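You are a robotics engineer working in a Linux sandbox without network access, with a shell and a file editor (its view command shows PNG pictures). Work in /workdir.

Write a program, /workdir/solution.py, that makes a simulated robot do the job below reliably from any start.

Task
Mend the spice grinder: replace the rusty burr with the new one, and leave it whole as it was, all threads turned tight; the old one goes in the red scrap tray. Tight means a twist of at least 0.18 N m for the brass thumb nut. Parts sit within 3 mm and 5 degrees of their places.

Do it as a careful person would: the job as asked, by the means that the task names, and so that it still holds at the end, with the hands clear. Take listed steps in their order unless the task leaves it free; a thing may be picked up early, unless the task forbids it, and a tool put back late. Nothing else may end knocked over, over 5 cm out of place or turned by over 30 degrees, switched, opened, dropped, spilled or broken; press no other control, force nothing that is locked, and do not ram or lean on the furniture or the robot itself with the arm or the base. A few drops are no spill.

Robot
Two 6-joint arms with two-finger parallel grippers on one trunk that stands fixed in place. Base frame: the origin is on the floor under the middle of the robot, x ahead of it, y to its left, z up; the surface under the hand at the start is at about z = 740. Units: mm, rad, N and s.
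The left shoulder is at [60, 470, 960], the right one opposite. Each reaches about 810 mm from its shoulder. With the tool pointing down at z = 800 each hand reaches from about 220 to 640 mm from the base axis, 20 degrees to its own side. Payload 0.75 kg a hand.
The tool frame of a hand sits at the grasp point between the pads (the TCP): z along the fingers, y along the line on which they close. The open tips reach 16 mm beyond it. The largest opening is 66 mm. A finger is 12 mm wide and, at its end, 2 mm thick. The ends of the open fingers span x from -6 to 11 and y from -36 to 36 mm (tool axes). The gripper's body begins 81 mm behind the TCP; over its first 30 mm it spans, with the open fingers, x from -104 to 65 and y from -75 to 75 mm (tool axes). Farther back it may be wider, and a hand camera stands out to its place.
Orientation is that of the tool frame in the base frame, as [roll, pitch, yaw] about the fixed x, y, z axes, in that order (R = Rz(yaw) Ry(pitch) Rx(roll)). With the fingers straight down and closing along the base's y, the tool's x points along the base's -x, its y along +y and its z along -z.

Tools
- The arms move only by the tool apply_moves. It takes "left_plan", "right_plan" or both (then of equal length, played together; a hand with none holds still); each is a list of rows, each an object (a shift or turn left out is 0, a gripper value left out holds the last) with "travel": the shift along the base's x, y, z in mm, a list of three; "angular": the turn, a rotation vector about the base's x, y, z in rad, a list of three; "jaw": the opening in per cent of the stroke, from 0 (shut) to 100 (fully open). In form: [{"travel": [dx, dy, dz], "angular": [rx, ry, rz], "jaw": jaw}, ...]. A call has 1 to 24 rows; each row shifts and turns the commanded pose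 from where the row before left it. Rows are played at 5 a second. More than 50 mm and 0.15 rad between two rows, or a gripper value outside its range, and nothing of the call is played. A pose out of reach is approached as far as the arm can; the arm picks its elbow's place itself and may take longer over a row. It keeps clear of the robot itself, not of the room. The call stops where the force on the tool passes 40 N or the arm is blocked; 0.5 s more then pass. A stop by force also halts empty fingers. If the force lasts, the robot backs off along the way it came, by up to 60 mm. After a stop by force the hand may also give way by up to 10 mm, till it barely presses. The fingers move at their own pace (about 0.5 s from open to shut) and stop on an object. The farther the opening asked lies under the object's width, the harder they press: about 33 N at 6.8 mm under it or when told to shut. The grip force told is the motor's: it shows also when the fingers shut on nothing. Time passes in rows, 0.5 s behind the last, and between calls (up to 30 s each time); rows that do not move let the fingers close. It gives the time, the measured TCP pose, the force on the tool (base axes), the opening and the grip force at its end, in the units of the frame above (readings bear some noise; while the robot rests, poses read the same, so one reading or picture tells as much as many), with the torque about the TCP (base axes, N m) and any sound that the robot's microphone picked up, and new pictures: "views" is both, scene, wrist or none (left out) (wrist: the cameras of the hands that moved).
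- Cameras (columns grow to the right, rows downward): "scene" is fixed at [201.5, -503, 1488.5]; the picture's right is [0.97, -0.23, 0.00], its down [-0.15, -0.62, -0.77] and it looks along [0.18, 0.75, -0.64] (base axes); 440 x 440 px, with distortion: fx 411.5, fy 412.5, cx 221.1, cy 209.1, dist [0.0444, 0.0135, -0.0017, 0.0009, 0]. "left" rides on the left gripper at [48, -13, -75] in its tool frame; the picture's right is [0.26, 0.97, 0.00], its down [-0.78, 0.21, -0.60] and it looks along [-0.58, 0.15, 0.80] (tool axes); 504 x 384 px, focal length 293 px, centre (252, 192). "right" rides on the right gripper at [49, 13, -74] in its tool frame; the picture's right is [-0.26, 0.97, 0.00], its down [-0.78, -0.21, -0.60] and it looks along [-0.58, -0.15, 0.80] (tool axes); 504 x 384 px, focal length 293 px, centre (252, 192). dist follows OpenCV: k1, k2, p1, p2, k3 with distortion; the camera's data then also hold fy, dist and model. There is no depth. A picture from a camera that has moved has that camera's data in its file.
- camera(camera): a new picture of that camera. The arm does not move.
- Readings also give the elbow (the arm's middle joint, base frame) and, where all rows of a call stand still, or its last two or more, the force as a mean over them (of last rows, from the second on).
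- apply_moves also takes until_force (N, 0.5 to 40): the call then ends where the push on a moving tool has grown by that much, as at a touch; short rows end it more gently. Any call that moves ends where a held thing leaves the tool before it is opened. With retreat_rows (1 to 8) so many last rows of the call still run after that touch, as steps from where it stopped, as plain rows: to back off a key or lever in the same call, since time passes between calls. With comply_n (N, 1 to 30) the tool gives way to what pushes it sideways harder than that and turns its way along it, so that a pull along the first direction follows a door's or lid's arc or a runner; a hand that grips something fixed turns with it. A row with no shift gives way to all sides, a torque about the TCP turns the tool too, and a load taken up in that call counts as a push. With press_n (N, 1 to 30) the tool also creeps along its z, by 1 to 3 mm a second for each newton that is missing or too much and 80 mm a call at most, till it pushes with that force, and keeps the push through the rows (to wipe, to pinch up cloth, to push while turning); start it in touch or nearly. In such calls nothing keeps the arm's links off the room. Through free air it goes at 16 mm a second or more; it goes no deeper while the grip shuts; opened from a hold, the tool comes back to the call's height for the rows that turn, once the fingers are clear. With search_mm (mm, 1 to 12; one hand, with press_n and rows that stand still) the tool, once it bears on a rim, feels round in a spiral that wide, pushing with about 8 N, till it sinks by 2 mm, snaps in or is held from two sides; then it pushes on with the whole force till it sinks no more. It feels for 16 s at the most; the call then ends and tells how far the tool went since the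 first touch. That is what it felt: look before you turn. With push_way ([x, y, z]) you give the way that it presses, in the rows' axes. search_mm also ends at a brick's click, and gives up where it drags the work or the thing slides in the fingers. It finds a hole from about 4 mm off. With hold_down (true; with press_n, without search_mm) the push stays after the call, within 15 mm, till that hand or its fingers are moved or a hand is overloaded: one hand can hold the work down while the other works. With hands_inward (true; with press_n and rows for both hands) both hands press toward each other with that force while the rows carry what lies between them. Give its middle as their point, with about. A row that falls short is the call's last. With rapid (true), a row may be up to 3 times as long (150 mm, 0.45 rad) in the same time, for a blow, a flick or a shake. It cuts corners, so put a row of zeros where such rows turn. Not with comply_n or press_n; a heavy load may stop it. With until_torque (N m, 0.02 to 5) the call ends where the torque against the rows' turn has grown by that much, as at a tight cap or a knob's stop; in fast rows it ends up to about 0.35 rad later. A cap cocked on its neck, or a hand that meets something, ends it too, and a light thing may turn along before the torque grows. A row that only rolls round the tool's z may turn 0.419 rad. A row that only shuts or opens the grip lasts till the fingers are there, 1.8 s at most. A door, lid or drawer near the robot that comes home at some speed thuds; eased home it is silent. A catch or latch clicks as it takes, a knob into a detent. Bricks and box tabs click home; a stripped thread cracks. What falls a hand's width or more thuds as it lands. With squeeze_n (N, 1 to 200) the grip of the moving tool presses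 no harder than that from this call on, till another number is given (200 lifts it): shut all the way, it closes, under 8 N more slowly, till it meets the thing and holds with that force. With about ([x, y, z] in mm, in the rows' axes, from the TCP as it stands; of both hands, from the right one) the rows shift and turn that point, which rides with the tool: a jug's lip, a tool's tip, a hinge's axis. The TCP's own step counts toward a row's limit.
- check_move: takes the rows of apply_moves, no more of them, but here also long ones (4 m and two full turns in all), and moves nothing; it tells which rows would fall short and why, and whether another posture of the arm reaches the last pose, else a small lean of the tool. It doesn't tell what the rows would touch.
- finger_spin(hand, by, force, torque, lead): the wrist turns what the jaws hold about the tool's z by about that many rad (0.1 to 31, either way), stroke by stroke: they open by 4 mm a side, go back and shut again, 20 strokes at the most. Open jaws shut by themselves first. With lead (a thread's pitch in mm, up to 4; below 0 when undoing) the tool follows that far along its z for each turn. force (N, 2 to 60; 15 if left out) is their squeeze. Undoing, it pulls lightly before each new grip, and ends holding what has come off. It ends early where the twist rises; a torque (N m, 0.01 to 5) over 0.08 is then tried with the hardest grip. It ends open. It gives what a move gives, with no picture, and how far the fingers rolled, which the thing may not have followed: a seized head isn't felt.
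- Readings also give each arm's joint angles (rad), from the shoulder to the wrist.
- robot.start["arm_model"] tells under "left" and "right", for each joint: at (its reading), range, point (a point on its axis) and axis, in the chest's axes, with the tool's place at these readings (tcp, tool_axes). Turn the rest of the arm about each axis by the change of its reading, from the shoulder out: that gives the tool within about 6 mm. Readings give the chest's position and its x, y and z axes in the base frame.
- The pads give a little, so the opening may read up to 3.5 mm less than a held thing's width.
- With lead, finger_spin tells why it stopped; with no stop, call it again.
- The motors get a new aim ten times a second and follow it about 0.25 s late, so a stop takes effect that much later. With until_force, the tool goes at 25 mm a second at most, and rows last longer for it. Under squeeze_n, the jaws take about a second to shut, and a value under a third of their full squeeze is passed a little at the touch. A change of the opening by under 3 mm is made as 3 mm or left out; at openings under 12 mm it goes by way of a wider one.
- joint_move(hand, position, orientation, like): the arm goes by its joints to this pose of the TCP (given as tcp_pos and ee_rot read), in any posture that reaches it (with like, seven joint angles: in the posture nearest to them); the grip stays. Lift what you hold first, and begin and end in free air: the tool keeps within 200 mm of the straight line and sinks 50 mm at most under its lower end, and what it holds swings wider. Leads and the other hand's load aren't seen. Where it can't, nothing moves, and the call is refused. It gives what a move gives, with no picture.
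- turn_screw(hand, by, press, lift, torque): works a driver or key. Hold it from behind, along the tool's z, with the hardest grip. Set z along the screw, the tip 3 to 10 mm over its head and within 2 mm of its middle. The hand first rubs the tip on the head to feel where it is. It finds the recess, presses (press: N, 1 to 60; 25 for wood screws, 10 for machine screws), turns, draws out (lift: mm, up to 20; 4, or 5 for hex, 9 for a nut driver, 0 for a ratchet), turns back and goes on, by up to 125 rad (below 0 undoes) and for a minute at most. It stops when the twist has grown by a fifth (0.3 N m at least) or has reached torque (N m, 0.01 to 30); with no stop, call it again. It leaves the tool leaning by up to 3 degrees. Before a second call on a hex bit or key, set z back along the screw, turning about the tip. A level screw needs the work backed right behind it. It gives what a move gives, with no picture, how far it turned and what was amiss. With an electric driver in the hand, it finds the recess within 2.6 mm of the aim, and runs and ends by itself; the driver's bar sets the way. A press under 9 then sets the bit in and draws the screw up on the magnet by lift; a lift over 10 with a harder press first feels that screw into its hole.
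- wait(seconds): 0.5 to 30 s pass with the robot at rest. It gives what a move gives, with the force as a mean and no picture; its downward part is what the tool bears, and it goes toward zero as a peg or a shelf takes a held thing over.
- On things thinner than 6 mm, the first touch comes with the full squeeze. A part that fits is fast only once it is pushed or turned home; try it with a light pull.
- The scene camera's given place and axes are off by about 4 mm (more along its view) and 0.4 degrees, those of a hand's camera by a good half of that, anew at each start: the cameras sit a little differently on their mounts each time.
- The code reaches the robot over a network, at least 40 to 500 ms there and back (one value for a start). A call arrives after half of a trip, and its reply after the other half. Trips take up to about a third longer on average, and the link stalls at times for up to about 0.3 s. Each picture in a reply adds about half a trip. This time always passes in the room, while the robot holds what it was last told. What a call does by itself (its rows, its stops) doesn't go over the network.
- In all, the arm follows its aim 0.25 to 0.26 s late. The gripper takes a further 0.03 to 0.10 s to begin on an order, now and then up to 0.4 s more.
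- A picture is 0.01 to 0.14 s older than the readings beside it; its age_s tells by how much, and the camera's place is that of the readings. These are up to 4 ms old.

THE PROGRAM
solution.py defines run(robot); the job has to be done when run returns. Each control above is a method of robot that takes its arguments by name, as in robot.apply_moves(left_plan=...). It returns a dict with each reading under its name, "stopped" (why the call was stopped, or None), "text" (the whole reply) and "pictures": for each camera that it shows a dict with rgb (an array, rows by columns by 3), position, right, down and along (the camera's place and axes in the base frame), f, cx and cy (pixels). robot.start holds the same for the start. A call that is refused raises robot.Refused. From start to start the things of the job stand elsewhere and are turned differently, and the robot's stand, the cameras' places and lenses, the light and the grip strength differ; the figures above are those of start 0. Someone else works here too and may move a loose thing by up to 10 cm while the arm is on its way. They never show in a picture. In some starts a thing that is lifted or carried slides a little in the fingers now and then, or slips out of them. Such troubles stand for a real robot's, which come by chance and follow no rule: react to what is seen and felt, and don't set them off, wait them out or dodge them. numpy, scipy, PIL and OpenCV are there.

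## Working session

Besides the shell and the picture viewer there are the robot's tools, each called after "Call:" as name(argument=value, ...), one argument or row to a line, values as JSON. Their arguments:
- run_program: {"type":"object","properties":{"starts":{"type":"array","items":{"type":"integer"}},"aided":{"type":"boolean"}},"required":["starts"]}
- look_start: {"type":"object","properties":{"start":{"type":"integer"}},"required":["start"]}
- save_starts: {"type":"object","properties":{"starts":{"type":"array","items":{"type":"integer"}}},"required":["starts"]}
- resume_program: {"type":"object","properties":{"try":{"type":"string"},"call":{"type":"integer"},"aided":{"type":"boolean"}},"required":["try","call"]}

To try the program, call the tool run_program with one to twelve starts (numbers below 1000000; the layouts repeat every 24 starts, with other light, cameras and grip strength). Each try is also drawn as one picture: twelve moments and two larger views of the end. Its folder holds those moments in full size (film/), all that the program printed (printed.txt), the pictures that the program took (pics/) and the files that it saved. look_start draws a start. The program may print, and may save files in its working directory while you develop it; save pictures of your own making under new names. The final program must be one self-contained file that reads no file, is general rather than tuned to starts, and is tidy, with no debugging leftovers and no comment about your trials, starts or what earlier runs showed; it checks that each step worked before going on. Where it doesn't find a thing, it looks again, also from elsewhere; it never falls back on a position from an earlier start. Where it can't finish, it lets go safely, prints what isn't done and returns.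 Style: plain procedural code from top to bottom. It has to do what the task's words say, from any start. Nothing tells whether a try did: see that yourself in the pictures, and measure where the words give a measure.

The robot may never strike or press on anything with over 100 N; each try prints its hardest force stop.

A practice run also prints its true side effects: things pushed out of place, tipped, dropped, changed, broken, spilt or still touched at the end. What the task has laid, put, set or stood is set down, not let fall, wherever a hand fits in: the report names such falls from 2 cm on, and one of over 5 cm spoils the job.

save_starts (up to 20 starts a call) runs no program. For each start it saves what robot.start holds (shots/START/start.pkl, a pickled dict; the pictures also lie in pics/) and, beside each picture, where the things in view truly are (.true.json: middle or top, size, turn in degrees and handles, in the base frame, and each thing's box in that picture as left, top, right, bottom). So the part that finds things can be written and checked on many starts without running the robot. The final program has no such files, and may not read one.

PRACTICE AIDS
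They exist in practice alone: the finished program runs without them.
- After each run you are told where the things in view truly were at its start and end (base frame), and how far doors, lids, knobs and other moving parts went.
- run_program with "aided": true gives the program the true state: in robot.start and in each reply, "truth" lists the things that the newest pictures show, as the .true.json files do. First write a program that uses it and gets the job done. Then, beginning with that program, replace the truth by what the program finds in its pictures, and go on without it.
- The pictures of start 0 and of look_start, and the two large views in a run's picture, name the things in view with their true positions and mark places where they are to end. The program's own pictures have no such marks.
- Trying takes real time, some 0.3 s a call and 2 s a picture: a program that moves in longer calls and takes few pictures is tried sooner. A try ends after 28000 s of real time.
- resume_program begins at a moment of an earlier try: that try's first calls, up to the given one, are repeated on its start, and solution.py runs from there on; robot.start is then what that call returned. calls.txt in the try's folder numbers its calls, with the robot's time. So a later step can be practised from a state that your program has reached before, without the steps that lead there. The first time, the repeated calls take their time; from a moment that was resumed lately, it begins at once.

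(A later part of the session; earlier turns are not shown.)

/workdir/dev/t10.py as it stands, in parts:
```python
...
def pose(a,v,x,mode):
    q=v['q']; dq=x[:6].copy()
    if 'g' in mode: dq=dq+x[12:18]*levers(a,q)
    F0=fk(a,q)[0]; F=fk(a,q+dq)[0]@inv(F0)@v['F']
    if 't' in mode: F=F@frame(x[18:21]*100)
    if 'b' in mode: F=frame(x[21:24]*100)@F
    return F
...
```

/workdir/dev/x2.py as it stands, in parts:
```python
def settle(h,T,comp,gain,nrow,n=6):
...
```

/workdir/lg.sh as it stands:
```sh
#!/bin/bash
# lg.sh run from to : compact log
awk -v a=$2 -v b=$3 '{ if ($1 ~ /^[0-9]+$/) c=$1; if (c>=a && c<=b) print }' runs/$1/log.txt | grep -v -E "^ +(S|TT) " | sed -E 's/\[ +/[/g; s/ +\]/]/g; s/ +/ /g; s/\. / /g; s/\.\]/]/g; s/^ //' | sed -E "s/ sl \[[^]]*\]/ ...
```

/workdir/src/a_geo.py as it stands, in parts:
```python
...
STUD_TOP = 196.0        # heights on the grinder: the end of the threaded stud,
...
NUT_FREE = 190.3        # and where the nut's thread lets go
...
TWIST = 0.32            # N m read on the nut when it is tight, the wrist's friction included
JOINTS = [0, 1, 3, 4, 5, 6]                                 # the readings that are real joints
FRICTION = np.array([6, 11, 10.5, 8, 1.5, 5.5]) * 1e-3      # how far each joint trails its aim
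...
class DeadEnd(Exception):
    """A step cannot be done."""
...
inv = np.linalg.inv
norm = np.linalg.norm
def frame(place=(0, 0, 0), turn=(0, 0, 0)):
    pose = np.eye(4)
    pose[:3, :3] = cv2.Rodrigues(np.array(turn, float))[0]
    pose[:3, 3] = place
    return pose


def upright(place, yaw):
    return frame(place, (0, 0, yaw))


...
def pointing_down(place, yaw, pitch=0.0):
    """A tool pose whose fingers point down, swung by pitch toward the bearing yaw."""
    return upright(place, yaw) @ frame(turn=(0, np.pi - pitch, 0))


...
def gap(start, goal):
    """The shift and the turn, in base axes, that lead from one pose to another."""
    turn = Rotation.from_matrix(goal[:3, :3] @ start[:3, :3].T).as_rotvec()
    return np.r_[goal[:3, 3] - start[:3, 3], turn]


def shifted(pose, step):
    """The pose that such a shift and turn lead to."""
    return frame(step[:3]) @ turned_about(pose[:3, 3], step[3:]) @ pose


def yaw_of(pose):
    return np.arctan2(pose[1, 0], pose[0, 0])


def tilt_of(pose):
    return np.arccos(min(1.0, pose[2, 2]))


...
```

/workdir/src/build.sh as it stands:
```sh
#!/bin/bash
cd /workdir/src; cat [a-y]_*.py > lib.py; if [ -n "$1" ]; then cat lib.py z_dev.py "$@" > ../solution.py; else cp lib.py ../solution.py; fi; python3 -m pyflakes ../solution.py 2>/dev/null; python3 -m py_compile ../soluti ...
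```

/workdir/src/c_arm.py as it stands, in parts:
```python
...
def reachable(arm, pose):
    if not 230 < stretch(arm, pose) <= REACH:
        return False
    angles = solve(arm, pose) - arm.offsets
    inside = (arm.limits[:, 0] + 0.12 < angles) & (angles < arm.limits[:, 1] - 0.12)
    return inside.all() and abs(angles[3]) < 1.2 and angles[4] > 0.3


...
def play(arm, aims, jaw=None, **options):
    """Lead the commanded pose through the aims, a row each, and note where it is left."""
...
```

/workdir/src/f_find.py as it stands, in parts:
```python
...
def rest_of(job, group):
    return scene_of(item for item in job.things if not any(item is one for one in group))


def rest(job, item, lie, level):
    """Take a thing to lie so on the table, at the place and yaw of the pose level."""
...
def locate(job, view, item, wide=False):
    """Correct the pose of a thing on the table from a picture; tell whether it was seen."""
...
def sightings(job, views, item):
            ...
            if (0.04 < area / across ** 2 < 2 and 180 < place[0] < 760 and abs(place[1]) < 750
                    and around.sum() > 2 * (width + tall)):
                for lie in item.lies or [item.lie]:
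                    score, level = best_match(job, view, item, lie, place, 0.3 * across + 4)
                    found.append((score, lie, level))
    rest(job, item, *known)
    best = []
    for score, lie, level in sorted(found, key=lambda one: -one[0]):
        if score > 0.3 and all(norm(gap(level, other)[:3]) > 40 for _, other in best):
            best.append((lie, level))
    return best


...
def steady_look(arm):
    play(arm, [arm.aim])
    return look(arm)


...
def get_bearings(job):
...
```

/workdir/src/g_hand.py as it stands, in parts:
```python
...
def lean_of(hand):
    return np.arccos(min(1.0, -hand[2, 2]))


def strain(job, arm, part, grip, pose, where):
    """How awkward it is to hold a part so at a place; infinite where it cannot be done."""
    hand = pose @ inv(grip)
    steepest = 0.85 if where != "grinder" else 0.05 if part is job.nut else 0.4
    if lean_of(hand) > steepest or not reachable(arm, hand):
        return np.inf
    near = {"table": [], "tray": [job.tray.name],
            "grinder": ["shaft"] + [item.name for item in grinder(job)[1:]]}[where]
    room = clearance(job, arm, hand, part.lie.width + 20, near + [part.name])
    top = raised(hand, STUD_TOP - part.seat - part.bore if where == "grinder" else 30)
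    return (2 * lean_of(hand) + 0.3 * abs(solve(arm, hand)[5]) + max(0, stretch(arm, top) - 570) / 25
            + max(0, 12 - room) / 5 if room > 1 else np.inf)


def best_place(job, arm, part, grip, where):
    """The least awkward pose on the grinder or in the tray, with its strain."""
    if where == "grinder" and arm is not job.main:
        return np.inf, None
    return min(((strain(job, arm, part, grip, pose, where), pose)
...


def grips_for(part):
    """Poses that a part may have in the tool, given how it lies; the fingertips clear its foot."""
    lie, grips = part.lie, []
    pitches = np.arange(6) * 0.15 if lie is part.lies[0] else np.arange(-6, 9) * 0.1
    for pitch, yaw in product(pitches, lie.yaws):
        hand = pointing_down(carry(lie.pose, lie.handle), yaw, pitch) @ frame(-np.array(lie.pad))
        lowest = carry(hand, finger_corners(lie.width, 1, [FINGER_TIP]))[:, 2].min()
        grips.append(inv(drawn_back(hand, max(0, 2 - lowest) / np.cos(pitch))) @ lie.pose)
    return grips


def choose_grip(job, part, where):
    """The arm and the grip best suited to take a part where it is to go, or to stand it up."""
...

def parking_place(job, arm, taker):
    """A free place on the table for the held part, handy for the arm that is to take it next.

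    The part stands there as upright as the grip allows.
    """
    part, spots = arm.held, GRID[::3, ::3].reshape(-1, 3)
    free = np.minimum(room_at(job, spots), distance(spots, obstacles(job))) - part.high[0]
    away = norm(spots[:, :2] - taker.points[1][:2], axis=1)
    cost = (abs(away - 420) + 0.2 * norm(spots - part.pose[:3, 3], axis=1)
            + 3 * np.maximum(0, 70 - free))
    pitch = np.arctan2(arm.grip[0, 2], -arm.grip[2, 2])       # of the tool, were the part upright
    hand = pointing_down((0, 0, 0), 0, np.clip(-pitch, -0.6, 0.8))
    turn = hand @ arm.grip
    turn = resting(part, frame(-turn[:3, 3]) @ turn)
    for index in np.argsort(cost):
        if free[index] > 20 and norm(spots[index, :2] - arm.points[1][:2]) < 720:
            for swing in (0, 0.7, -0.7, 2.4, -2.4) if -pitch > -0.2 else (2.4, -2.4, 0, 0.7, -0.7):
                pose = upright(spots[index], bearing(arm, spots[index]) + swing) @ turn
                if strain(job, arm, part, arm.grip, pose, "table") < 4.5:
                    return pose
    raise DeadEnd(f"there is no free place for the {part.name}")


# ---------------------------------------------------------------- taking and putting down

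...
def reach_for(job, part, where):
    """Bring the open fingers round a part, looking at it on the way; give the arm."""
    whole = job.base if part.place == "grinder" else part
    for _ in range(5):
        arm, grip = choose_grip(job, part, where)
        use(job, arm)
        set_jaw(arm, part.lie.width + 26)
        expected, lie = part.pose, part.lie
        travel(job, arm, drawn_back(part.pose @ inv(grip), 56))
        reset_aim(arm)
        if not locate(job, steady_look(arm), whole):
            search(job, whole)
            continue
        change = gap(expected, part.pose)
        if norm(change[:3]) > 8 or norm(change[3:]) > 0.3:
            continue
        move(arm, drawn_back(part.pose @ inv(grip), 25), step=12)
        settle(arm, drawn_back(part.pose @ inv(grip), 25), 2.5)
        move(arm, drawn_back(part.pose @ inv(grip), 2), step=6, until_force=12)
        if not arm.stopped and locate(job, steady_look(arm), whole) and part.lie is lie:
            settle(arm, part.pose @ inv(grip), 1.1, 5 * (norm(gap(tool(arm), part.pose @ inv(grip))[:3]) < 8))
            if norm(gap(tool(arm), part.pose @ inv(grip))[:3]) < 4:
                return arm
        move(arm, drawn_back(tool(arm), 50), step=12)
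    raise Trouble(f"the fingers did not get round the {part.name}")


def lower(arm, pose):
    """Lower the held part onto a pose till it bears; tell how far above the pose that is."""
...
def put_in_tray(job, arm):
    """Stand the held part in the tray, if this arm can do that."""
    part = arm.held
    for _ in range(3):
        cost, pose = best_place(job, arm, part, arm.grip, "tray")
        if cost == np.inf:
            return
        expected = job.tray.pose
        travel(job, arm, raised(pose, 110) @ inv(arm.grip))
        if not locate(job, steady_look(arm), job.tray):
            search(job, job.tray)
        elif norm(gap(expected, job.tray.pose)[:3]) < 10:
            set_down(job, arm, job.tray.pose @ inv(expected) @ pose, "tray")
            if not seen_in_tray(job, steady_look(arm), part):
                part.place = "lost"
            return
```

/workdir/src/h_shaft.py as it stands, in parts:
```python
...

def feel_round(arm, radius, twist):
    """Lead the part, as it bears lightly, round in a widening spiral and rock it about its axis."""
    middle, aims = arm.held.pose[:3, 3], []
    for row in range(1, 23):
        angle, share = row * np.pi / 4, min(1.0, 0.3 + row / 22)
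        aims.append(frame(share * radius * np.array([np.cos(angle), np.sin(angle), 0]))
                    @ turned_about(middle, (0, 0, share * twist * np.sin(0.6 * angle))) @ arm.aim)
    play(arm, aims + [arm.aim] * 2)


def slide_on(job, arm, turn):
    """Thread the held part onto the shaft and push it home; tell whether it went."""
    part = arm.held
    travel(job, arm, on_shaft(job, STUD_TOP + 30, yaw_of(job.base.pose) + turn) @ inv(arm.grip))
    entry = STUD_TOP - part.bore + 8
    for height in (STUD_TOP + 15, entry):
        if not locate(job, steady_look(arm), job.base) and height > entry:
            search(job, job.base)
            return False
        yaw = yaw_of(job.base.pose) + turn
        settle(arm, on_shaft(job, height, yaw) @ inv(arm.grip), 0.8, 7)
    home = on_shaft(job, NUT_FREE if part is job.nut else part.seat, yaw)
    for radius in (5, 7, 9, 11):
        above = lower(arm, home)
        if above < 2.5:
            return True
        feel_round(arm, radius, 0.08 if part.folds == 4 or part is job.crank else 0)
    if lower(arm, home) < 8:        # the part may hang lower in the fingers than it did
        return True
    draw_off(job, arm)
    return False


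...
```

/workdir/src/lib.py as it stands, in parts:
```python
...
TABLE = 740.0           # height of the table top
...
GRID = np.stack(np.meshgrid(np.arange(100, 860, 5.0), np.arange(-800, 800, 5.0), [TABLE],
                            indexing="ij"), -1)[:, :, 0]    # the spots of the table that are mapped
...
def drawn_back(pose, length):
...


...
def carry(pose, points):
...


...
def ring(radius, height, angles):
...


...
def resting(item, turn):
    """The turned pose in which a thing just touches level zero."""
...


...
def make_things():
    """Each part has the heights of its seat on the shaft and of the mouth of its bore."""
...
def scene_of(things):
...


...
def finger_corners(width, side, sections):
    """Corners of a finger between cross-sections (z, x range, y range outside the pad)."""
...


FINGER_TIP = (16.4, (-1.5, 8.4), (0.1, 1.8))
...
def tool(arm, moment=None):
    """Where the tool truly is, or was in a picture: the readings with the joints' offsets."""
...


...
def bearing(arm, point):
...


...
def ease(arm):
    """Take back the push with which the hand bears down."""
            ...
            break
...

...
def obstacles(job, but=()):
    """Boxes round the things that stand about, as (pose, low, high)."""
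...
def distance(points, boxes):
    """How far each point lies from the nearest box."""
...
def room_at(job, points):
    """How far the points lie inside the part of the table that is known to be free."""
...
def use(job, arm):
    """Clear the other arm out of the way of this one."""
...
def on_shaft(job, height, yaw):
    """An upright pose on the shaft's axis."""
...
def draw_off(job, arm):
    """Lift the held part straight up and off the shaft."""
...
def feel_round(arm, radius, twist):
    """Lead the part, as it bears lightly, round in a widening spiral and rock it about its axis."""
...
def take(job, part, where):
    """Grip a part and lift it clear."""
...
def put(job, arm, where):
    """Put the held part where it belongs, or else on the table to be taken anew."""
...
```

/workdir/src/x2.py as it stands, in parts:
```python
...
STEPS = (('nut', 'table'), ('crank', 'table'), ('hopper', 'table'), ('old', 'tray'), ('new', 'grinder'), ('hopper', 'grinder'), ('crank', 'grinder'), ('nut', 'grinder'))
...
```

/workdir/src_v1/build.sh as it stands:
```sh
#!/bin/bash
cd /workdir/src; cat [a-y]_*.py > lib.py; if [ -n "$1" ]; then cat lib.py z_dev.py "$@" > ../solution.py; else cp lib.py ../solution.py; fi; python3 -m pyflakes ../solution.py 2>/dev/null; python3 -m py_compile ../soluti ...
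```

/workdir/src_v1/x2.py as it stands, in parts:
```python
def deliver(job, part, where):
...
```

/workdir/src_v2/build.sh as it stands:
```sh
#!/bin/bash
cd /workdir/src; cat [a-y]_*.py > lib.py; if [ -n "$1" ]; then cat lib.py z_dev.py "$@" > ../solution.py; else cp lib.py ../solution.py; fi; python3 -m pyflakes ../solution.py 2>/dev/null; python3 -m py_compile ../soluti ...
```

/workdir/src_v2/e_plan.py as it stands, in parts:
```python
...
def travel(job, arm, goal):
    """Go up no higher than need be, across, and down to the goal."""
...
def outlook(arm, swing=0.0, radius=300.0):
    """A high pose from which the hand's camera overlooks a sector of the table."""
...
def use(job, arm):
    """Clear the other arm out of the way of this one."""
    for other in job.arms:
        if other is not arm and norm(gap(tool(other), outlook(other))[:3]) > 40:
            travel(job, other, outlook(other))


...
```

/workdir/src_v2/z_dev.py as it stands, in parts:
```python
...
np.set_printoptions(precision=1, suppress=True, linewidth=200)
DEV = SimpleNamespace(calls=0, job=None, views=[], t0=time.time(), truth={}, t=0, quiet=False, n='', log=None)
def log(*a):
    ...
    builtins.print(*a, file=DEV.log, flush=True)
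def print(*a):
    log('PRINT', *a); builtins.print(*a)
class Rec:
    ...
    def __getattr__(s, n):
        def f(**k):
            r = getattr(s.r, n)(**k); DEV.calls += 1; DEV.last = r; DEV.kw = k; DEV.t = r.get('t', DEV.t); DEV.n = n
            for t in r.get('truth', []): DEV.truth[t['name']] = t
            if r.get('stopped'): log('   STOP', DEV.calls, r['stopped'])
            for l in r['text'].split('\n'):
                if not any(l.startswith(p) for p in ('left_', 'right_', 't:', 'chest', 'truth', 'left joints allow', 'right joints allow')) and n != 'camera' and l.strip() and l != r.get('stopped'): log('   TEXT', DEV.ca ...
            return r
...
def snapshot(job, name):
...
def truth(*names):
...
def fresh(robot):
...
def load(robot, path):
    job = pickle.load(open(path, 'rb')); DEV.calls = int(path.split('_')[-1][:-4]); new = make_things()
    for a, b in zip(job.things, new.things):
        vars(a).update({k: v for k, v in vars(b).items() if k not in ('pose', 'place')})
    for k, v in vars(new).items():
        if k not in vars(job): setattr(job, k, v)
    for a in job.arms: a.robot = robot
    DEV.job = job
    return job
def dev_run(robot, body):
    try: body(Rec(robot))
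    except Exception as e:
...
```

```bash
cd /workdir/src; python3 - <<'EOF'
s=open('g_hand.py').read()
a=s.index("    pitch = np.arctan2(arm.grip[0, 2]"); b=s.index('    raise DeadEnd(f"there is no free place')
s=s[:a]+'''    pitch = np.arctan2(-arm.grip[0, 2], -arm.grip[2, 2])      # of the tool, were the part upright
    turn = pointing_down((0, 0, 0), 0, np.clip(pitch, PITCHES[0], PITCHES[-1])) @ arm.grip
    turn = resting(part, frame(-turn[:3, 3]) @ turn)
    for spot in spots[np.argsort(cost)][free[np.argsort(cost)] > 20]:
        if norm(spot[:2] - arm.points[1][:2]) < 720:
            poses = [upright(spot, bearing(arm, spot) + swing) @ turn for swing in np.arange(8) * np.pi / 4]
            strains = [strain(job, arm, part, arm.grip, pose, "table") for pose in poses]
            if min(strains) < 3.5 + 2 * (abs(pitch) > 0.78):
                return poses[np.argmin(strains)]
'''+s[b:]
s=s.replace("np.arange(-6, 9) * 0.1","PITCHES")
s=s.replace('steepest = 0.85 if','steepest = 1 if')
s=s.replace('''        if not arm.stopped and locate(job, steady_look(arm), whole) and part.lie is lie:
            settle(arm, part.pose @ inv(grip), 1.1, 5 * (norm(gap(tool(arm), part.pose @ inv(grip))[:3]) < 8))
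            if norm(gap(tool(arm), part.pose @ inv(grip))[:3]) < 4:
                return arm
''','''        seen = not arm.stopped and locate(job, steady_look(arm), whole) and part.lie is lie
        if seen and apart(tool(arm), part.pose @ inv(grip)) < 8:
            settle(arm, part.pose @ inv(grip), 1.1)
            if apart(tool(arm), part.pose @ inv(grip)) < 4:
                return arm
''')
s=s.replace("norm(gap(expected, job.tray.pose)[:3])","apart(expected, job.tray.pose)")
open('g_hand.py','w').write(s)
s=open('a_geo.py').read()
s=s.replace('''def shifted(pose, step):''','''def apart(one, other):
    return norm(one[:3, 3] - other[:3, 3])


def shifted(pose, step):''')
s=s.replace('''JOINTS = [0''','''PITCHES = np.linspace(-0.63, 0.87, 11)                      # of the tool, over a lying part
JOINTS = [0''')
open('a_geo.py','w').write(s)
s=open('f_find.py').read()
s=s.replace("norm(gap(level, other)[:3])","apart(level, other)")
s=s.replace('''    return scene_of(item for item in job.things if not any(item is one for one in group))''','''    names = [item.name for item in group]
    return scene_of(item for item in job.things if item.name not in names and item.place != "lost")''')
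open('f_find.py','w').write(s)
s=open('e_plan.py').read()
s=s.replace("norm(gap(tool(other), outlook(other))[:3])","apart(tool(other), outlook(other))")
open('e_plan.py','w').write(s)
s=open('z_dev.py').read()
s=s.replace("    for a in job.arms: a.robot = robot\n","    for a in job.arms: a.robot = robot\n    job.base.lie.folds = 4\n    for t in job.things:\n        if t.lies and t.pose is not None: t.lie = min(t.lies, key=lambda l: norm(l.pose[2, :3] - t.pose[2, :3]))\n")
open('z_dev.py','w').write(s)
EOF
cat > x5.py <<'EOF'
def body(robot):
    job = load(robot, '/workdir/runs/021_start5/state_325.pkl')
    for part in (job.new, job.hopper, job.crank, job.nut):
        while True:
            take(job, part, 'grinder'); arm = [a for a in job.arms if a.held][0]
            cost, seat = best_place(job, arm, part, arm.grip, 'grinder')
            if cost <= 6: break
            put(job, arm, 'grinder')
        turn = yaw_of(seat) - yaw_of(job.base.pose)
        travel(job, arm, on_shaft(job, STUD_TOP + 30, yaw_of(seat)) @ inv(arm.grip))
        for dx, dy, dyaw in ((1.3, 0, 0), (-1, 1, 4), (0, -1.5, -4), (2.5, 0, 0), (-1.8, 1.8, 0), (0, -2.5, 7)):
            locate(job, steady_look(arm), job.base); yaw = yaw_of(job.base.pose) + turn + np.radians(dyaw); off = frame((dx, dy, 0))
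            settle(arm, off @ on_shaft(job, STUD_TOP - part.bore + 8, yaw) @ inv(arm.grip), 0.8, 7)
            home = off @ on_shaft(job, NUT_FREE if part is job.nut else part.seat, yaw); res = []
            for radius in (5, 7, 9, 11, 0):
                above = lower(arm, home); res.append(round(above, 1))
                if above < 2.5 or not radius: break
                feel_round(arm, radius, 0.08 if part.folds == 4 or part is job.crank else 0)
            builtins.print(DEV.calls, part.name, dx, dy, dyaw, np.array(res))
            ease(arm); draw_off(job, arm)
        put(job, arm, 'grinder'); snapshot(job, 'done ' + part.name)
def run(robot): dev_run(robot, body)
EOF
./build.sh x2.py x5.py; cd ..; cat > /tmp/t1.py <<'EOF'
exec(open('/workdir/off.py').read())
job=pickle.load(open('/workdir/runs/021_start5/state_325.pkl','rb')); new=make_things()
for a,b in zip(job.things,new.things): vars(a).update({k:v for k,v in vars(b).items() if k not in('pose','place')})
print(job.arms[0].limits.T)
import time
for part in (job.nut,job.new,job.crank):
    keep=part.pose
    for lie in part.lies[1:]:
      for xy in ((330,500),(560,480),(330,-30)):
        s=''
        for yaw in np.arange(8)*np.pi/4:
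            rest(job,part,lie,upright((*xy,0),yaw)); part.place='table'; t=time.time()
            try:
                arm,grip=choose_grip(job,part,'grinder'); arm.held,arm.grip,part.place=part,grip,'hand'
                s+=f" {arm.name[0]}{np.degrees(lean_of(part.pose@inv(grip))):.0f}"
                p=parking_place(job,arm,job.main); s+=f">{np.degrees(tilt_of(p)):.0f}"
            except DeadEnd as e: s+=' X'
            for a in job.arms: a.held=None
        print(part.name,round(np.degrees(tilt_of(lie.pose))),xy,s,f'{time.time()-t:.1f}s')
    part.pose,part.place=keep,'table'
EOF
python3 /tmp/t1.py
```

```text
[[-3.05 -1.82  0.03 -3.05 -1.83 -3.05]
 [ 3.05  1.22  3.11  3.05  2.2   3.05]]
thumb nut 90 (330, 500)  l19>21 l41>13 l50>4 l19>21 l2>56 l7>47 l50>4 l50>4 0.1s
thumb nut 90 (560, 480)  l7>47 l24>30 l24>30 l33>21 l15>38 l33>21 l41>13 l15>38 0.1s
thumb nut 90 (330, -30)  r19>73 r2>38 r10>30 r10>64 l50>4 r24>30 r33>21 r41>13 0.1s
thumb nut 180 (330, 500)  l50>94 l50>94 l50>94 l50>94 l50>94 l50>94 l50>94 l50>94 0.4s
thumb nut 180 (560, 480)  l41>103 l41>103 l41>103 l41>103 l41>103 l41>103 l41>103 l41>103 0.4s
thumb nut 180 (330, -30)  l50>94 r50>94 l50>94 r50>94 l50>94 r50>94 l50>94 r50>94 0.6s
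new burr 106 (330, 500)  l19>37 l33>37 l50>20 l15>54 l2>72 l7>63 l50>20 l50>20 0.1s
new burr 106 (560, 480)  l7>63 l19>37 l28>29 l24>46 l15>54 l33>37 l33>37 l7>63 0.1s
new burr 106 (330, -30)  r19>37 l10>80 r7>63 r50>106 l50>20 r24>46 r33>37 r41>29 0.1s
new burr 180 (330, 500)  l50>94 l50>94 l50>94 l50>94 l50>94 l50>94 l50>94 l50>94 0.4s
new burr 180 (560, 480)  l50>94 l50>94 l50>94 l50>94 l50>94 l50>94 l50>94 l50>94 0.4s
new burr 180 (330, -30)  l50>94 l50>94 l50>94 l50>94 l50>94 l50>94 l50>94 l50>94 0.7s
crank 85 (330, 500)  l36>0 l41>8 l41>8 l36>0 l7>42 l10>59 X l36>0 0.1s
crank 85 (560, 480)  X X X l41>8 l15>33 l28>8 l33>16 l7>42 0.1s
crank 85 (330, -30)  r33>16 r10>25 r7>42 X X l36>0 r24>25 r41>8 0.1s
crank 85 (330, 500)  l36>0 l36>0 l36>0 l19>68 l2>51 l28>8 l33>16 l41>8 0.1s
crank 85 (560, 480)  l2>33 l33>16 l41>8 X l2>51 X X X 0.0s
crank 85 (330, -30)  X l10>59 l15>33 r41>8 r41>8 r15>33 r33>16 X 0.0s
```

Call:
resume_program(
  try="021_start5",
  call=325,
  aided=true,
)

```text
start 5: the program ran to its end; ended at 1492 s after 604 calls; force stops 0; side effects: none; picture: runs/022_start5/film.png
truly, at the start (base frame, mm): spice grinder base middle [490.0, 255.0, 838.0], turned -93.0 degrees; new burr middle [509.0, 63.0, 758.0], turned 52.0 degrees; copper hopper middle [490.0, 255.0, 876.0], turned -93.0 degrees; grinder crank middle [488.0, 211.0, 933.0], turned -93.0 degrees; brass thumb nut middle [490.0, 255.0, 934.0], turned -93.0 degrees; rusty burr middle [490.0, 255.0, 858.0], turned -93.0 degrees; scrap top [520.0, -120.0, 744.0], turned -90.0 degrees
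truly, at the end (base frame, mm): spice grinder base middle [490.0, 255.0, 838.0], turned -94.0 degrees; new burr middle [372.0, 696.0, 758.0], turned 126.0 degrees; copper hopper middle [490.0, 255.0, 876.0], turned -94.0 degrees; grinder crank middle [488.0, 211.0, 933.0], turned -94.0 degrees; brass thumb nut middle [490.0, 255.0, 934.0], turned 169.0 degrees; rusty burr middle [519.0, -122.0, 762.0], turned -150.0 degrees; scrap top [520.0, -120.0, 744.0], turned -90.0 degrees; leaflet middle [712.0, 375.0, 873.0], turned -90.0 degrees; red scrap tray middle [520.0, -120.0, 755.0], turned -90.0 degrees
353 new burr 1.3 0 0 [0.1]
371 new burr -1 1 4 [0.]
391 new burr 0 -1.5 -4 [0.8]
407 new burr 2.5 0 0 [0.3]
427 new burr -1.8 1.8 0 [1.2]
443 new burr 0 -2.5 7 [81.   0.1]
515 hopper 1.3 0 0 [0.8]
528 hopper -1 1 4 [0.2]
543 hopper 0 -1.5 -4 [0.6]
553 hopper 2.5 0 0 [0.6]
561 hopper -1.8 1.8 0 [0.6]
575 hopper 0 -2.5 7 [0.8]
634 crank 1.3 0 0 [-0.6]
642 crank -1 1 4 [-0.6]
656 crank 0 -1.5 -4 [-0.3]
674 crank 2.5 0 0 [ 8.3 -0.4]
688 crank -1.8 1.8 0 [0.2]
707 crank 0 -2.5 7 [7.9 7.5 0.1]
759 thumb nut 1.3 0 0 [-0.9]
771 thumb nut -1 1 4 [-0.4]
783 thumb nut 0 -1.5 -4 [-0.3]
794 thumb nut 2.5 0 0 [-0.7]
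808 thumb nut -1.8 1.8 0 [-0.3]
822 thumb nut 0 -2.5 7 [ 3.5 -0.6]
```

```bash
cd /workdir; ./lg.sh 022_start5 443 490 175 | grep -v -E "^T |nudge" | head -50
```

```text
443 734.9 l lower/body [494.7 253.3 875.3] q5 0.31 w 16.7 F [-0.6 0 3.5] M [13 7 4] rel [0.2 0.1 100.1] [0.4 -0.2 -172.4]
444 736.0 l ease/body [494.5 253.4 875.4] q5 0.31 w 16.7 F [1.6 -0.3 -2] M [-3 -9 -1] rel [0.2 -0.1 100.2] [0.3 -0.2 -172.3]
445 741.0 l draw_off/body [498.3 250.6 962.7] q5 0.29 w 16.7 F [-6.2 3.6 -4.5] M [8 2 2] rel [2.2 2.4 187.5] [-2 0.8 -172.6]
446 742.2 l draw_off/body [498.9 250.5 981.5] q5 0.29 w 16.7 F [3.7 -1.2 -0.1] M [1 -2 3] rel [3.1 5.2 206.2] [1.5 -0.6 -172.7]
447 743.5 l draw_off/body [494.2 253.3 988.1] q5 0.29 w 16.7 F [0.4 0.3 -3.5] M [1 -2 -2] rel [0.1 -0.6 212.9] [-0 0.1 -172.5]
448 745.0 l travel/slide_on [495.3 252.8 1000.8] q5 0.15 w 16.7 F [1.8 0.4 -1.4] M [2 3 0] rel [0.7 0.4 225.6] [-0.3 -0.3 -179.5]
449 745.9 l steady_look/slide_on [495.3 252.8 1001.1] q5 0.15 w 16.7 F [1 0 -1.4] M [3 1 5] rel [0.8 0.4 225.9] [-0.3 -0.4 -179.5]
fit 450 ['grinder'] share 0.74 moved [0.1 -0.4 -0.6] [0 0.1 -0]
451 747.3 l settle/slide_on [495.1 254.1 989.9] q5 0.14 w 16.7 F [2.7 -2.1 -1.3] M [-1 4 1] rel [-1.2 0.2 214.7] [0.4 -0.2 179.6]
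458 755.9 l steady_look/slide_on [495.4 252 985.5] q5 0.15 w 16.7 F [-1.9 1.7 -1.5] M [-3 -2 1] rel [0.9 0.4 210.4] [0.1 -0.1 -179.9]
fit 459 ['grinder'] share 0.74 moved [0.5 0.2 -0.4] [0 -0 -0.1]
460 757.4 l settle/slide_on [494.2 252.9 979.5] q5 0.14 w 16.7 F [1.2 -0.8 0.8] M [0 -2 -1] rel [0.2 -0.9 204.1] [-0.2 0 179.7]
STOP 467 stopped in row 5 (left hand): the force on the tool changed by as much as was asked; the commanded pose now lies on the row's line, as far along as the tool got
467 766.8 l lower/slide_on [494.2 254.2 968.7] q5 0.15 w 16.7 F [1.8 -0.5 -3] M [-9 -18 0] rel [-1.1 -0.7 193.3] [0.2 -0 -179.9]
STOP 468 stopped in row 9 (left hand): the force on the tool changed by as much as was asked; the commanded pose now lies on the row's line, as far along as the tool got
468 769.3 l lower/slide_on [495.4 253.1 956.1] q5 0.15 w 16.7 F [-0.1 0.7 0.8] M [1 -6 0] rel [0.2 0.9 180.7] [0.9 -0.5 -179.8]
STOP 469 stopped in row 3 (left hand): the force on the tool changed by as much as was asked; the commanded pose now lies on the row's line, as far along as the tool got
469 770.6 l lower/slide_on [495.1 253.7 957.1] q5 0.15 w 16.7 F [-0.2 -0.3 0.4] M [-3 -13 1] rel [-0.3 0.6 181.7] [0.9 -0.5 -179.8]
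470 776.1 l feel_round/slide_on [494.7 252.5 957.8] q5 0.14 w 16.7 F [1.4 0 -0.2] M [2 3 -1] rel [0.7 0.1 182.4] [0.5 -0.3 179.6]
STOP 471 stopped in row 3 (left hand): the force on the tool changed by as much as was asked; the commanded pose now lies on the row's line, as far along as the tool got
471 777.5 l lower/slide_on [495.1 253.2 956.3] q5 0.15 w 16.7 F [1.2 -0.8 0.5] M [-7 -11 -2] rel [-0 0.6 180.9] [0.8 -0.3 -179.9]
STOP 472 stopped in row 4 (left hand): the force on the tool changed by as much as was asked; the commanded pose now lies on the row's line, as far along as the tool got
472 779.1 l lower/slide_on [494.8 253.2 956.2] q5 0.15 w 16.7 F [0.2 1.9 0.1] M [3 -7 4] rel [0.1 0.3 180.8] [0.9 -0.4 -179.9]
473 784.6 l feel_round/slide_on [493.4 253.1 957.3] q5 0.14 w 16.7 F [-0.9 -0.1 -0.2] M [-7 -6 -4] rel [0.2 -1.2 181.9] [0.7 -0.3 179.6]
STOP 474 stopped in row 4 (left hand): the force on the tool changed by as much as was asked; the commanded pose now lies on the row's line, as far along as the tool got
474 786.0 l lower/slide_on [494.5 253.4 956.6] q5 0.14 w 16.7 F [1.5 0.9 -0.7] M [-7 -16 2] rel [-0.1 0.2 181.2] [1.2 -0.4 179.7]
475 791.5 l feel_round/slide_on [494.1 251.7 957.7] q5 0.15 w 16.7 F [0.7 0.7 -0.2] M [0 0 -2] rel [1.4 -0.8 182.3] [-0 -0.1 179.8]
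STOP 476 stopped in row 2 (left hand): the force on the tool changed by as much as was asked; the commanded pose now lies on the row's line, as far along as the tool got
476 792.7 l lower/slide_on [492.7 252.7 957.5] q5 0.15 w 16.7 F [-1.1 1.5 -0.4] M [-2 -1 0] rel [0.5 -2.5 182.1] [-0.4 -0 179.8]
477 798.2 l feel_round/slide_on [493 252.2 957.7] q5 0.14 w 16.7 F [0.3 0.4 -0.2] M [1 6 -5] rel [0.9 -2.1 182.3] [-0.3 0.1 179.4]
STOP 478 stopped in row 2 (left hand): the force on the tool changed by as much as was asked; the commanded pose now lies on the row's line, as far along as the tool got
478 799.4 l lower/slide_on [492.2 253 957.2] q5 0.14 w 16.7 F [-1.1 0.3 -1.9] M [-1 -6 -4] rel [0.2 -3.1 181.8] [-0.5 0.1 179.7]
479 801.1 l draw_off/slide_on [498.1 251 976.4] q5 0.15 w 16.7 F [-2.3 0.8 -1.9] M [3 -1 0] rel [1.9 3.3 201] [0 -0.1 179.8]
480 802.6 l draw_off/slide_on [496.2 253 983.1] q5 0.15 w 16.7 F [-1.3 -0.1 -1.9] M [-1 0 3] rel [-0.2 0.7 207.7] [-0.8 0.2 179.9]
481 803.6 l draw_off/slide_on [495.7 253.7 990.7] q5 0.14 w 16.7 F [0.6 0.1 -2.8] M [-3 -2 0] rel [-0.9 0.6 215.3] [-0.2 0.2 179.8]
482 808.0 l travel/set_down [368.4 646.7 838.9] q5 0.14 w 16.7 F [0.5 1 0.5] M [0 0 1] 
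STOP 484 stopped in row 6 (left hand): the force on the tool changed by as much as was asked; the commanded pose now lies on the row's line, as far along as the tool got
484 815.6 l lower/set_down [378.8 694.8 775] q5 0.02 w 16.7 F [1.1 0.8 1.8] M [9 -2 -4] 
485 816.9 l set_jaw/let_go [378.1 694.2 775] q5 0.02 w 37.7 F [0.1 -0.9 -1] M [1 0 -1] 
486 818.6 l set_down/put [372.5 688.8 820.6] q5 0.01 w 37.7 F [0.1 -0.9 -1.4] M [2 -4 3] 
== done new burr: call 486 t 818.6 real 647 cpu 8
487 819.9 l set_jaw/reach_for [374 689.8 822.9] q5 0.01 w 45.6 F [1.6 0.8 -1.2] M [-1 2 2] 
488 824.4 l travel/reach_for [419.7 94.6 853.4] q5 -0.16 w 45.6 F [-2.1 2 0.6] M [0 -2 2] 
489 825.3 l reset_aim/reach_for [418.3 95.3 848.5] q5 -0.17 w 45.6 F [0.7 -0.1 1.8] M [0 -1 1] 
490 826.2 l steady_look/reach_for [418.1 95.4 848.2] q5 -0.17 w 45.6 F [0.2 -1.1 0.9] M [1 1 4] 
fit 491 ['hopper'] share 0.65 moved [0.2 -0.2 -0.4] [-0.3 -0.2 -2.5]
```

```bash
cd /workdir; grep -E "^ +T (new|grinder crank)" runs/022_start5/log.txt | sed -E 's/tool.*yaw/yaw/; s/ +/ /g' | tr '\n' ';' | cut -c1-1500
```

```text
 T new burr [-0.4 -0.2 0.8] yaw 0.0 tilt 1 vs 0.8; T new burr [-0.3 0.1 0.9] yaw 0.6 tilt 1 vs 0.1; T new burr [-0.1 -0.7 0.8] yaw -0.1 tilt 1 vs 0.6; T new burr [-0.5 0.3 0.3] yaw -0.2 tilt 1 vs 0.4; T new burr [-0.6 -0. 0.4] yaw 0.4 tilt 0 vs 0.2; T new burr [ 0.3 -0.9 0.6] yaw 0.4 tilt 1 vs 0.1; T new burr [-0.5 -0.4 0.7] yaw -9.7 tilt 4 vs 0.5; T new burr [-0.9 -0.1 0.3] yaw -10.4 tilt 4 vs 0.1; T grinder crank [ 0.2 -0.9 0.3] yaw 0.7 tilt 0 vs 0.3; T grinder crank [ 0.4 -1.2 -0. ] yaw 0.6 tilt 0 vs 0.1; T grinder crank [ 0.4 -2.1 0.3] yaw 0.8 tilt 0 vs 0.4; T grinder crank [ 0.4 -1.9 -0.7] yaw 0.9 tilt 1 vs 0.2; T grinder crank [-0.1 -2.1 -0. ] yaw -0.0 tilt 1 vs 0.1; T grinder crank [ 0.1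 -1.3 -0.2] yaw -0.0 tilt 1 vs 0.4; T grinder crank [-3.2 -1.6 -3.9] yaw -3.8 tilt 7 vs 1.0; T grinder crank [-3.2 -2.4 -4.1] yaw -3.4 tilt 6 vs 0.1;
```

```bash
cd /workdir/src; python3 - <<'EOF'
s=open('h_shaft.py').read()
a=s.index('def feel_round'); b=s.index('def slide_on')
s=s[:a]+'''def feel_round(arm, radius):
    """Lead the part round in a widening spiral while it bears lightly on the shaft."""
    rows = np.arange(22)
    radii = radius * np.minimum(1, 0.3 + rows / 22)
    shifts = ring(radii, min(0, arm.force[2] - 4) * 1.5, rows * np.pi / 4)
    play(arm, [frame(shift) @ arm.aim for shift in shifts] + [arm.aim] * 2)


'''+s[b:]
s=s.replace("feel_round(arm, radius, 0.08 if part.folds == 4 or part is job.crank else 0)","feel_round(arm, radius)")
open('h_shaft.py','w').write(s)
s=open('g_hand.py').read()
a=s.index('def parking_place'); b=s.index('# ---------------------------------------------------------------- taking')
s=s[:a]+'''def ways_to_lay(arm):
    """Poses in which the held part may be let go on the table, x pointing from the shoulder.

    Each has a cost. The part is to stand up; where the grip does not allow that, it is to lie
    on its side with its top toward the arm, so that the next grip does.
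    """
    own, ways = np.arctan2(-arm.grip[0, 2], -arm.grip[2, 2]), []
    for pitch, swing in product([own] if -0.01 < own < 0.76 else PITCHES, np.arange(8) * np.pi / 4):
        turn = pointing_down((0, 0, 0), swing, pitch) @ arm.grip
        tilt = tilt_of(turn)
        cost = 6 * tilt if tilt < 0.75 else 8 + 8 * abs(tilt - 1.6) + 3 * turn[0, 2]
        ways.append((cost, resting(arm.held, frame(-turn[:3, 3]) @ turn)))
    return ways


def parking_place(job, arm, taker):
    """A free place on the table for the held part, handy for the arm that is to take it next."""
    part, spots, ways = arm.held, GRID[::3, ::3].reshape(-1, 3), ways_to_lay(arm)
    free = np.minimum(room_at(job, spots), distance(spots, obstacles(job))) - part.high[0]
    away = norm(spots[:, :2] - taker.points[1][:2], axis=1)
    toil = (abs(away - 420) + 0.2 * norm(spots - part.pose[:3, 3], axis=1)
            + 3 * np.maximum(0, (70 if len(ways) == 8 else 130) - free))
    for index in np.argsort(toil):
        if free[index] > 20 and norm(spots[index, :2] - arm.points[1][:2]) < 720:
            level = upright(spots[index], bearing(arm, spots[index]))
            costs = [cost + strain(job, arm, part, arm.grip, level @ way, "table") for cost, way in ways]
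            if min(costs) < min(cost for cost, _ in ways) + (3.5 if len(ways) == 8 else 6):
                return level @ ways[np.argmin(costs)][1]
    raise DeadEnd(f"there is no free place for the {part.name}")


'''+s[b:]
open('g_hand.py','w').write(s)
s=open('c_arm.py').read()
s=s.replace("abs(angles[3]) < 1.2","abs(angles[3]) < 1.5")
open('c_arm.py','w').write(s)
EOF
./build.sh; cd ..; cat > /tmp/t1.py <<'EOF'
exec(open('/workdir/off.py').read())
job=pickle.load(open('/workdir/runs/021_start5/state_325.pkl','rb')); new=make_things()
for a,b in zip(job.things,new.things): vars(a).update({k:v for k,v in vars(b).items() if k not in('pose','place')})
import time
for part in (job.nut,job.new,job.crank):
    keep=part.pose
    for lie in part.lies[1:]:
      for xy in ((330,500),(560,600),(330,-130)):
        s=''; t=time.time()
        for yaw in np.arange(8 if lie.folds==1 else 1)*np.pi/4:
            rest(job,part,lie,upright((*xy,0),yaw)); s+=' '
            try:
              for _ in range(4):
                part.place='table'
                arm,grip=choose_grip(job,part,'grinder'); arm.held,arm.grip,part.place=part,grip,'hand'
                s+=f"{arm.name[0]}{np.degrees(lean_of(part.pose@inv(grip))):.0f}"
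                p=parking_place(job,arm,job.main); s+=f">{np.degrees(tilt_of(p)):.0f}"; arm.held=None
                if tilt_of(p)<0.8: break
                l=min(part.lies,key=lambda l:norm(l.pose[2,:3]-p[2,:3])); rest(job,part,l,upright(p[:3,3],np.arctan2(p[1,2],p[0,2])))
            except DeadEnd as e: s+='X'
            for a in job.arms: a.held=None
        print(part.name,round(np.degrees(tilt_of(lie.pose))),xy,s,f'{time.time()-t:.1f}s')
    part.pose,part.place=keep,'table'
EOF
python3 /tmp/t1.py
```

```text
thumb nut 90 (330, 500)  l19>30 l41>13 l50>4 l19>30 l2>90l15>38 l7>90l15>38 l50>4 l50>4 2.8s
thumb nut 90 (560, 600)  l10>38 l15>38 X X l24>30 X X l24>30 1.3s
thumb nut 90 (330, -130)  r50>4 r28>21 l41>13 l50>4 r50>4 r15>38 r33>21 r41>13 2.5s
thumb nut 180 (330, 500)  l50>94l36>103l36>103l36>103 2.4s
thumb nut 180 (560, 600)  l28>111l36>103l36>103l36>103 2.3s
thumb nut 180 (330, -130)  l50>94l36>103l36>103l36>103 2.4s
new burr 106 (330, 500)  l19>37 l33>37 l50>20 l15>89l7>89l7>89l7>89 l2>89l7>89l7>89l7>89 l7>89l7>89l7>89l7>89 l50>20 l50>20 5.1s
new burr 106 (560, 600)  l2>89l36>20 l10>89l36>20 l33>37 X X X l50>20 l19>37 2.3s
new burr 106 (330, -130)  r33>37 r28>29 l24>89l7>89l7>89l7>89 l41>29 r50>20 r15>89r15>89r15>89r15>89 r33>37 r41>29 4.2s
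new burr 180 (330, 500)  l50>94l50>94l50>94l50>94 2.5s
new burr 180 (560, 600)  l24>120l50>94l50>94l50>94 2.4s
new burr 180 (330, -130)  l50>94l50>94l50>94l50>94 2.7s
crank 85 (330, 500)  l36>1 l41>8 l41>8 l41>8 l7>42 l10>94l15>33 X l36>1 2.4s
crank 85 (560, 600)  l7>94l15>33 X X l2>94l15>33 l10>94l15>33 l24>25 l41>8 l41>8 2.7s
crank 85 (330, -130)  r41>8 r19>16 r24>25 l15>33 l41>8 r15>33 r24>25 r41>8 2.7s
crank 85 (330, 500)  l36>1 l36>1 l36>1 l19>94l15>33 l2>94l15>33 l41>8 l33>16 l41>8 3.1s
crank 85 (560, 600)  l2>33 l2>94l15>33 l24>25 l41>8 l15>33 l41>8 X l24>94l36>1 2.7s
crank 85 (330, -130)  r24>25 r10>25 l41>8 l41>8 r36>1 r15>33 r41>8 r24>25 2.5s
```

```bash
cd /workdir/src; sed -i 's/8 + 8 \* abs(tilt - 1.6) + 3 \* turn\[0, 2\]/8 + 8 * abs(tilt - 1.6) + 4 * abs(turn[0, 2])/; s/on its side with its top toward the arm, so that the next grip does/on its side across the arm, so that the next grip does/' g_hand.py; ./build.sh; cd ..; sed -i 's/l=min(part.lies,key=lambda l:norm(l.pose\[2,:3\]-p\[2,:3\]))/l=min(part.lies,key=lambda l:norm(l.pose[2,:3]-p[2,:3]) if part is job.crank else abs(l.pose[2,2]-p[2,2]))/' /tmp/t1.py; python3 /tmp/t1.py
```

```text
thumb nut 90 (330, 500)  l19>30 l41>13 l50>4 l19>30 l2>90l24>30 l7>90l24>30 l50>4 l50>4 2.7s
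thumb nut 90 (560, 600)  l10>38 l15>38 X X l24>30 X X l24>30 1.2s
thumb nut 90 (330, -130)  r50>4 r28>21 l41>13 l50>4 r50>4 r15>38 r33>21 r41>13 2.3s
thumb nut 180 (330, 500)  l50>111l24>30 0.8s
thumb nut 180 (560, 600)  l28>111l24>30 0.8s
thumb nut 180 (330, -130)  l50>111l24>30 0.9s
new burr 106 (330, 500)  l19>37 l33>37 l50>20 l15>89l24>89l24>89l24>89 l2>89l24>89l24>89l24>89 l7>89l24>89l24>89l24>89 l50>20 l50>20 5.0s
new burr 106 (560, 600)  l2>89l50>20 l10>89l50>20 l33>37 X X X l50>20 l19>37 2.4s
new burr 106 (330, -130)  r33>37 r28>29 l24>89l24>89l24>89l24>89 l41>29 r50>20 r15>89l41>29 r33>37 r41>29 4.0s
new burr 180 (330, 500)  l50>94l24>89l24>89l24>89 1.6s
new burr 180 (560, 600)  l24>120l24>89l24>89l24>89 1.6s
new burr 180 (330, -130)  l50>94l24>89l24>89l24>89 1.8s
crank 85 (330, 500)  l36>1 l41>8 l41>8 l41>8 l7>42 l10>94l41>8 X l36>1 2.5s
crank 85 (560, 600)  l7>42 X X l2>94l24>25 l10>94l41>8 l24>25 l41>8 l41>8 2.7s
crank 85 (330, -130)  r41>8 r19>16 r24>25 l15>33 l41>8 r15>33 r24>25 r41>8 2.8s
crank 85 (330, 500)  l36>1 l36>1 l36>1 l19>94l41>8 l2>94l41>8 l41>8 l33>16 l41>8 3.2s
crank 85 (560, 600)  l2>33 l2>94l41>8 l24>25 l41>8 l15>33 l41>8 X l24>94l41>8 2.6s
crank 85 (330, -130)  r24>25 r10>25 l41>8 l41>8 r36>1 r15>33 r41>8 r24>25 2.6s
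```

```bash
cd /workdir/src; python3 - <<'EOF'
s=open('g_hand.py').read()
a=s.index('def grips_for'); b=s.index('# ---------------------------------------------------------------- taking')
s=s[:a]+'''def grips_for(part, lie):
    """Poses that a part lying so may have in the tool, each with a cost for how far from upright."""
    grips, standing = [], lie is part.lies[0]
    for pitch, yaw in product(np.arange(6) * 0.15 if standing else PITCHES, lie.yaws):
        hand = pointing_down(carry(lie.pose, lie.handle), yaw, pitch) @ frame(-np.array(lie.pad))
        lowest = carry(hand, finger_corners(lie.width, 1, [FINGER_TIP]))[:, 2].min()
        grip = inv(drawn_back(hand, max(0, 2 - lowest) / np.cos(pitch))) @ lie.pose
        grips.append((0 if standing else 10 * max(lean_of(inv(grip)), 0.7), grip))
    return grips


def choose_grip(job, part, where):
    """The arm and the grip best suited to take a part where it is to go, or to stand it up."""
    options = [(cost + strain(job, arm, part, grip, part.pose, part.place), arm, grip)
               for arm in ([job.main] if part.place == "grinder" else job.arms)
               for cost, grip in grips_for(part, part.lie)]
    best, choice = np.inf, None
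    for cost, arm, grip in sorted(options, key=lambda one: one[0]):
        if cost < best and where != "table":
            cost += min(best_place(job, arm, part, grip, where)[0], 6)
        if cost < best:
            best, choice = cost, (arm, grip)
    if choice is None:
        raise DeadEnd(f"the {part.name} is out of reach")
    return choice


def cost_to_lay(job, arm, pose):
    """How awkward it is to let the held part go in a pose, and to stand it up from there."""
    part, tilt = arm.held, tilt_of(pose)
    cost = strain(job, arm, part, arm.grip, pose, "table")
    if tilt < 0.75 or cost == np.inf:
        return cost + 6 * tilt
    side = part.lies[1]
    lying = upright((*pose[:2, 3], TABLE), np.arctan2(pose[1, 2], pose[0, 2])) @ side.pose
    return cost + 8 * abs(tilt - 1.6) + min(more + strain(job, arm, part, grip, lying, "table")
                                            for more, grip in grips_for(part, side))


def parking_place(job, arm, taker):
    """A free place on the table for the held part, handy for the arm that is to take it next."""
    part, spots = arm.held, GRID[::3, ::3].reshape(-1, 3)
    own = np.arctan2(-arm.grip[0, 2], -arm.grip[2, 2])      # the tool's pitch, were the part upright
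    standing = part.lie is part.lies[0]
    turns = [pointing_down((0, 0, 0), swing, pitch) @ arm.grip for swing in np.arange(8) * np.pi / 4
             for pitch in ([own] if standing else PITCHES)]
    turns = [resting(part, frame(-turn[:3, 3]) @ turn) for turn in turns]
    free = np.minimum(room_at(job, spots), distance(spots, obstacles(job))) - part.high[0]
    away = norm(spots[:, :2] - taker.points[1][:2], axis=1)
    toil = (abs(away - (420 if standing else 370)) + 0.2 * norm(spots - part.pose[:3, 3], axis=1)
            + 3 * np.maximum(0, (70 if standing else 150) - free))
    for index in np.argsort(toil):
        if free[index] > 20 and norm(spots[index, :2] - arm.points[1][:2]) < 720:
            poses = [upright(spots[index], bearing(arm, spots[index])) @ turn for turn in turns]
            costs = [cost_to_lay(job, arm, pose) for pose in poses]
            if min(costs) < (3.5 if standing else 30):
                return poses[np.argmin(costs)]
    raise DeadEnd(f"there is no free place for the {part.name}")


'''+s[b:]
open('g_hand.py','w').write(s)
EOF
./build.sh; cd ..; python3 /tmp/t1.py
```

```text
thumb nut 90 (330, 500)  l19>30 l41>13 l50>4 l19>30 l2>90l36>21 l7>90l36>21 l50>4 l50>4 25.5s
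thumb nut 90 (560, 600)  l10>38 l15>38 X X l24>30 X X l24>30 12.9s
thumb nut 90 (330, -130)  r50>4 r28>21 l41>13 l50>4 r50>4 r15>38 r33>21 r41>13 22.9s
thumb nut 180 (330, 500)  l50>111l36>21 5.6s
thumb nut 180 (560, 600)  l28>120l36>21 6.2s
thumb nut 180 (330, -130)  l50>111l36>21 6.6s
new burr 106 (330, 500)  l19>37 l33>37 l50>20 l15>89l50>20 l2>89l50>20 l7>89l50>20 l50>20 l50>20 46.0s
new burr 106 (560, 600)  l2>89l50>20 l10>89l50>20 l33>37 X X X l50>20 l19>37 28.7s
new burr 106 (330, -130)  r33>37 r28>29 l24>89l50>20 l41>29 r50>20 r15>89r41>29 r33>37 r41>29 40.2s
new burr 180 (330, 500)  l50>94l50>20 8.1s
new burr 180 (560, 600)  l24>120l50>20 8.0s
new burr 180 (330, -130)  l50>94l50>20 7.9s
crank 85 (330, 500)  l36>1 l41>8 l41>8 l41>8 l7>42 l10>94l41>8 X l36>1 21.1s
crank 85 (560, 600)  l7>42 X X l2>94l41>8 l10>94l41>8 l24>25 l41>8 l41>8 24.8s
crank 85 (330, -130)  r41>8 r19>16 r24>25 l15>33 l41>8 r15>33 r24>25 r41>8 24.3s
crank 85 (330, 500)  l36>1 l36>1 l36>1 l19>94l10>25 l2>94l10>25 l41>8 l33>16 l41>8 29.2s
crank 85 (560, 600)  l2>33 l2>94l10>25 l24>25 l41>8 l15>33 l41>8 X l24>94l2>33 31.5s
crank 85 (330, -130)  r24>25 r10>25 l41>8 l41>8 r36>1 r15>33 r41>8 r24>25 23.2s
```

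```bash
cd /workdir/src; python3 - <<'EOF'
s=open('g_hand.py').read()
s=s.replace("cost + 8 * abs(tilt - 1.6) + min(more + strain(job, arm, part, grip, lying, \"table\")\n                                            for","cost + 60 * (tilt - 1.6) ** 2 + min(more + strain(job, arm, part, grip, lying, \"table\")\n                                               for")
s=s.replace("if standing else 30)","if standing else 40)")
open('g_hand.py','w').write(s)
s=open('z_dev.py').read()
s=s.replace('''        def f(**k):
            r = getattr(s.r, n)(**k);''','''        def f(**k):
            dropped = DEV.hook(n, k) if DEV.hook else False
            r = getattr(s.r, n)(**k)
            if dropped: r = dict(r); r['stopped'] = 'the held thing left the tool (practice drop)'
           ''')
s=s.replace("log=None)","log=None, hook=None)")
open('z_dev.py','w').write(s)
EOF
cat > xdrop.py <<'EOF'
def body(robot):
    job = fresh(robot); get_bearings(job); snapshot(job, 'bearings')
    rng = np.random.default_rng(int(job.base.pose[0, 3] * 100)); DEV.armed = False
    def hook(n, k):
        import sys
        names = []; f = sys._getframe()
        while f: names.append(f.f_code.co_name); f = f.f_back
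        arm = [a for a in job.arms if a.held and a.name + '_plan' in k]
        if not (DEV.armed and n == 'apply_moves' and arm and 'travel' in names): return False
        rows = k[arm[0].name + '_plan']
        if len(rows) < 8: return False
        i = int(rng.integers(2, len(rows) - 3)); rows[i]['jaw'] = 100 * (arm[0].width + 10) / 66; rows[i + 2]['jaw'] = 0; del rows[i + 3:]
        DEV.armed = False
        return True
    DEV.hook = hook
    for name, where in STEPS:
        part = getattr(job, name); DEV.armed = True
        try: deliver(job, part, where)
        except DeadEnd as e:
            t = [t for n, t in DEV.truth.items() if part.name in n and 'centre' in t][0]
            builtins.print('DEAD', DEV.calls, e, np.array(t['centre']) - job.base.pose[:3, 3], t['tilt']); snapshot(job, 'dead')
            if where == 'grinder' or part.place != 'lost': break
        snapshot(job, 'done ' + part.name)
    use(job, None)
def run(robot): dev_run(robot, body)
EOF
sed -i "s/^def print(\*a):/def print(*a):\n    if 'slipped' in a[0]: return log('PRINT', *a)/" z_dev.py
./build.sh x2.py xdrop.py; sed -n 10,22p z_dev.py
```

```text
    log('PRINT', *a); builtins.print(*a)
class Rec:
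    def __init__(s, r): s.r = r; s.start = r.start; s.Refused = r.Refused
    def __getattr__(s, n):
        def f(**k):
            dropped = DEV.hook(n, k) if DEV.hook else False
            r = getattr(s.r, n)(**k)
            if dropped: r = dict(r); r['stopped'] = 'the held thing left the tool (practice drop)'
            DEV.calls += 1; DEV.last = r; DEV.kw = k; DEV.t = r.get('t', DEV.t); DEV.n = n
            for t in r.get('truth', []): DEV.truth[t['name']] = t
            if r.get('stopped'): log('   STOP', DEV.calls, r['stopped'])
            for l in r['text'].split('\n'):
                if not any(l.startswith(p) for p in ('left_', 'right_', 't:', 'chest', 'truth', 'left joints allow', 'right joints allow')) and n != 'camera' and l.strip() and l != r.get('stopped'): log('   TEXT', DEV.calls, l[:300])
```

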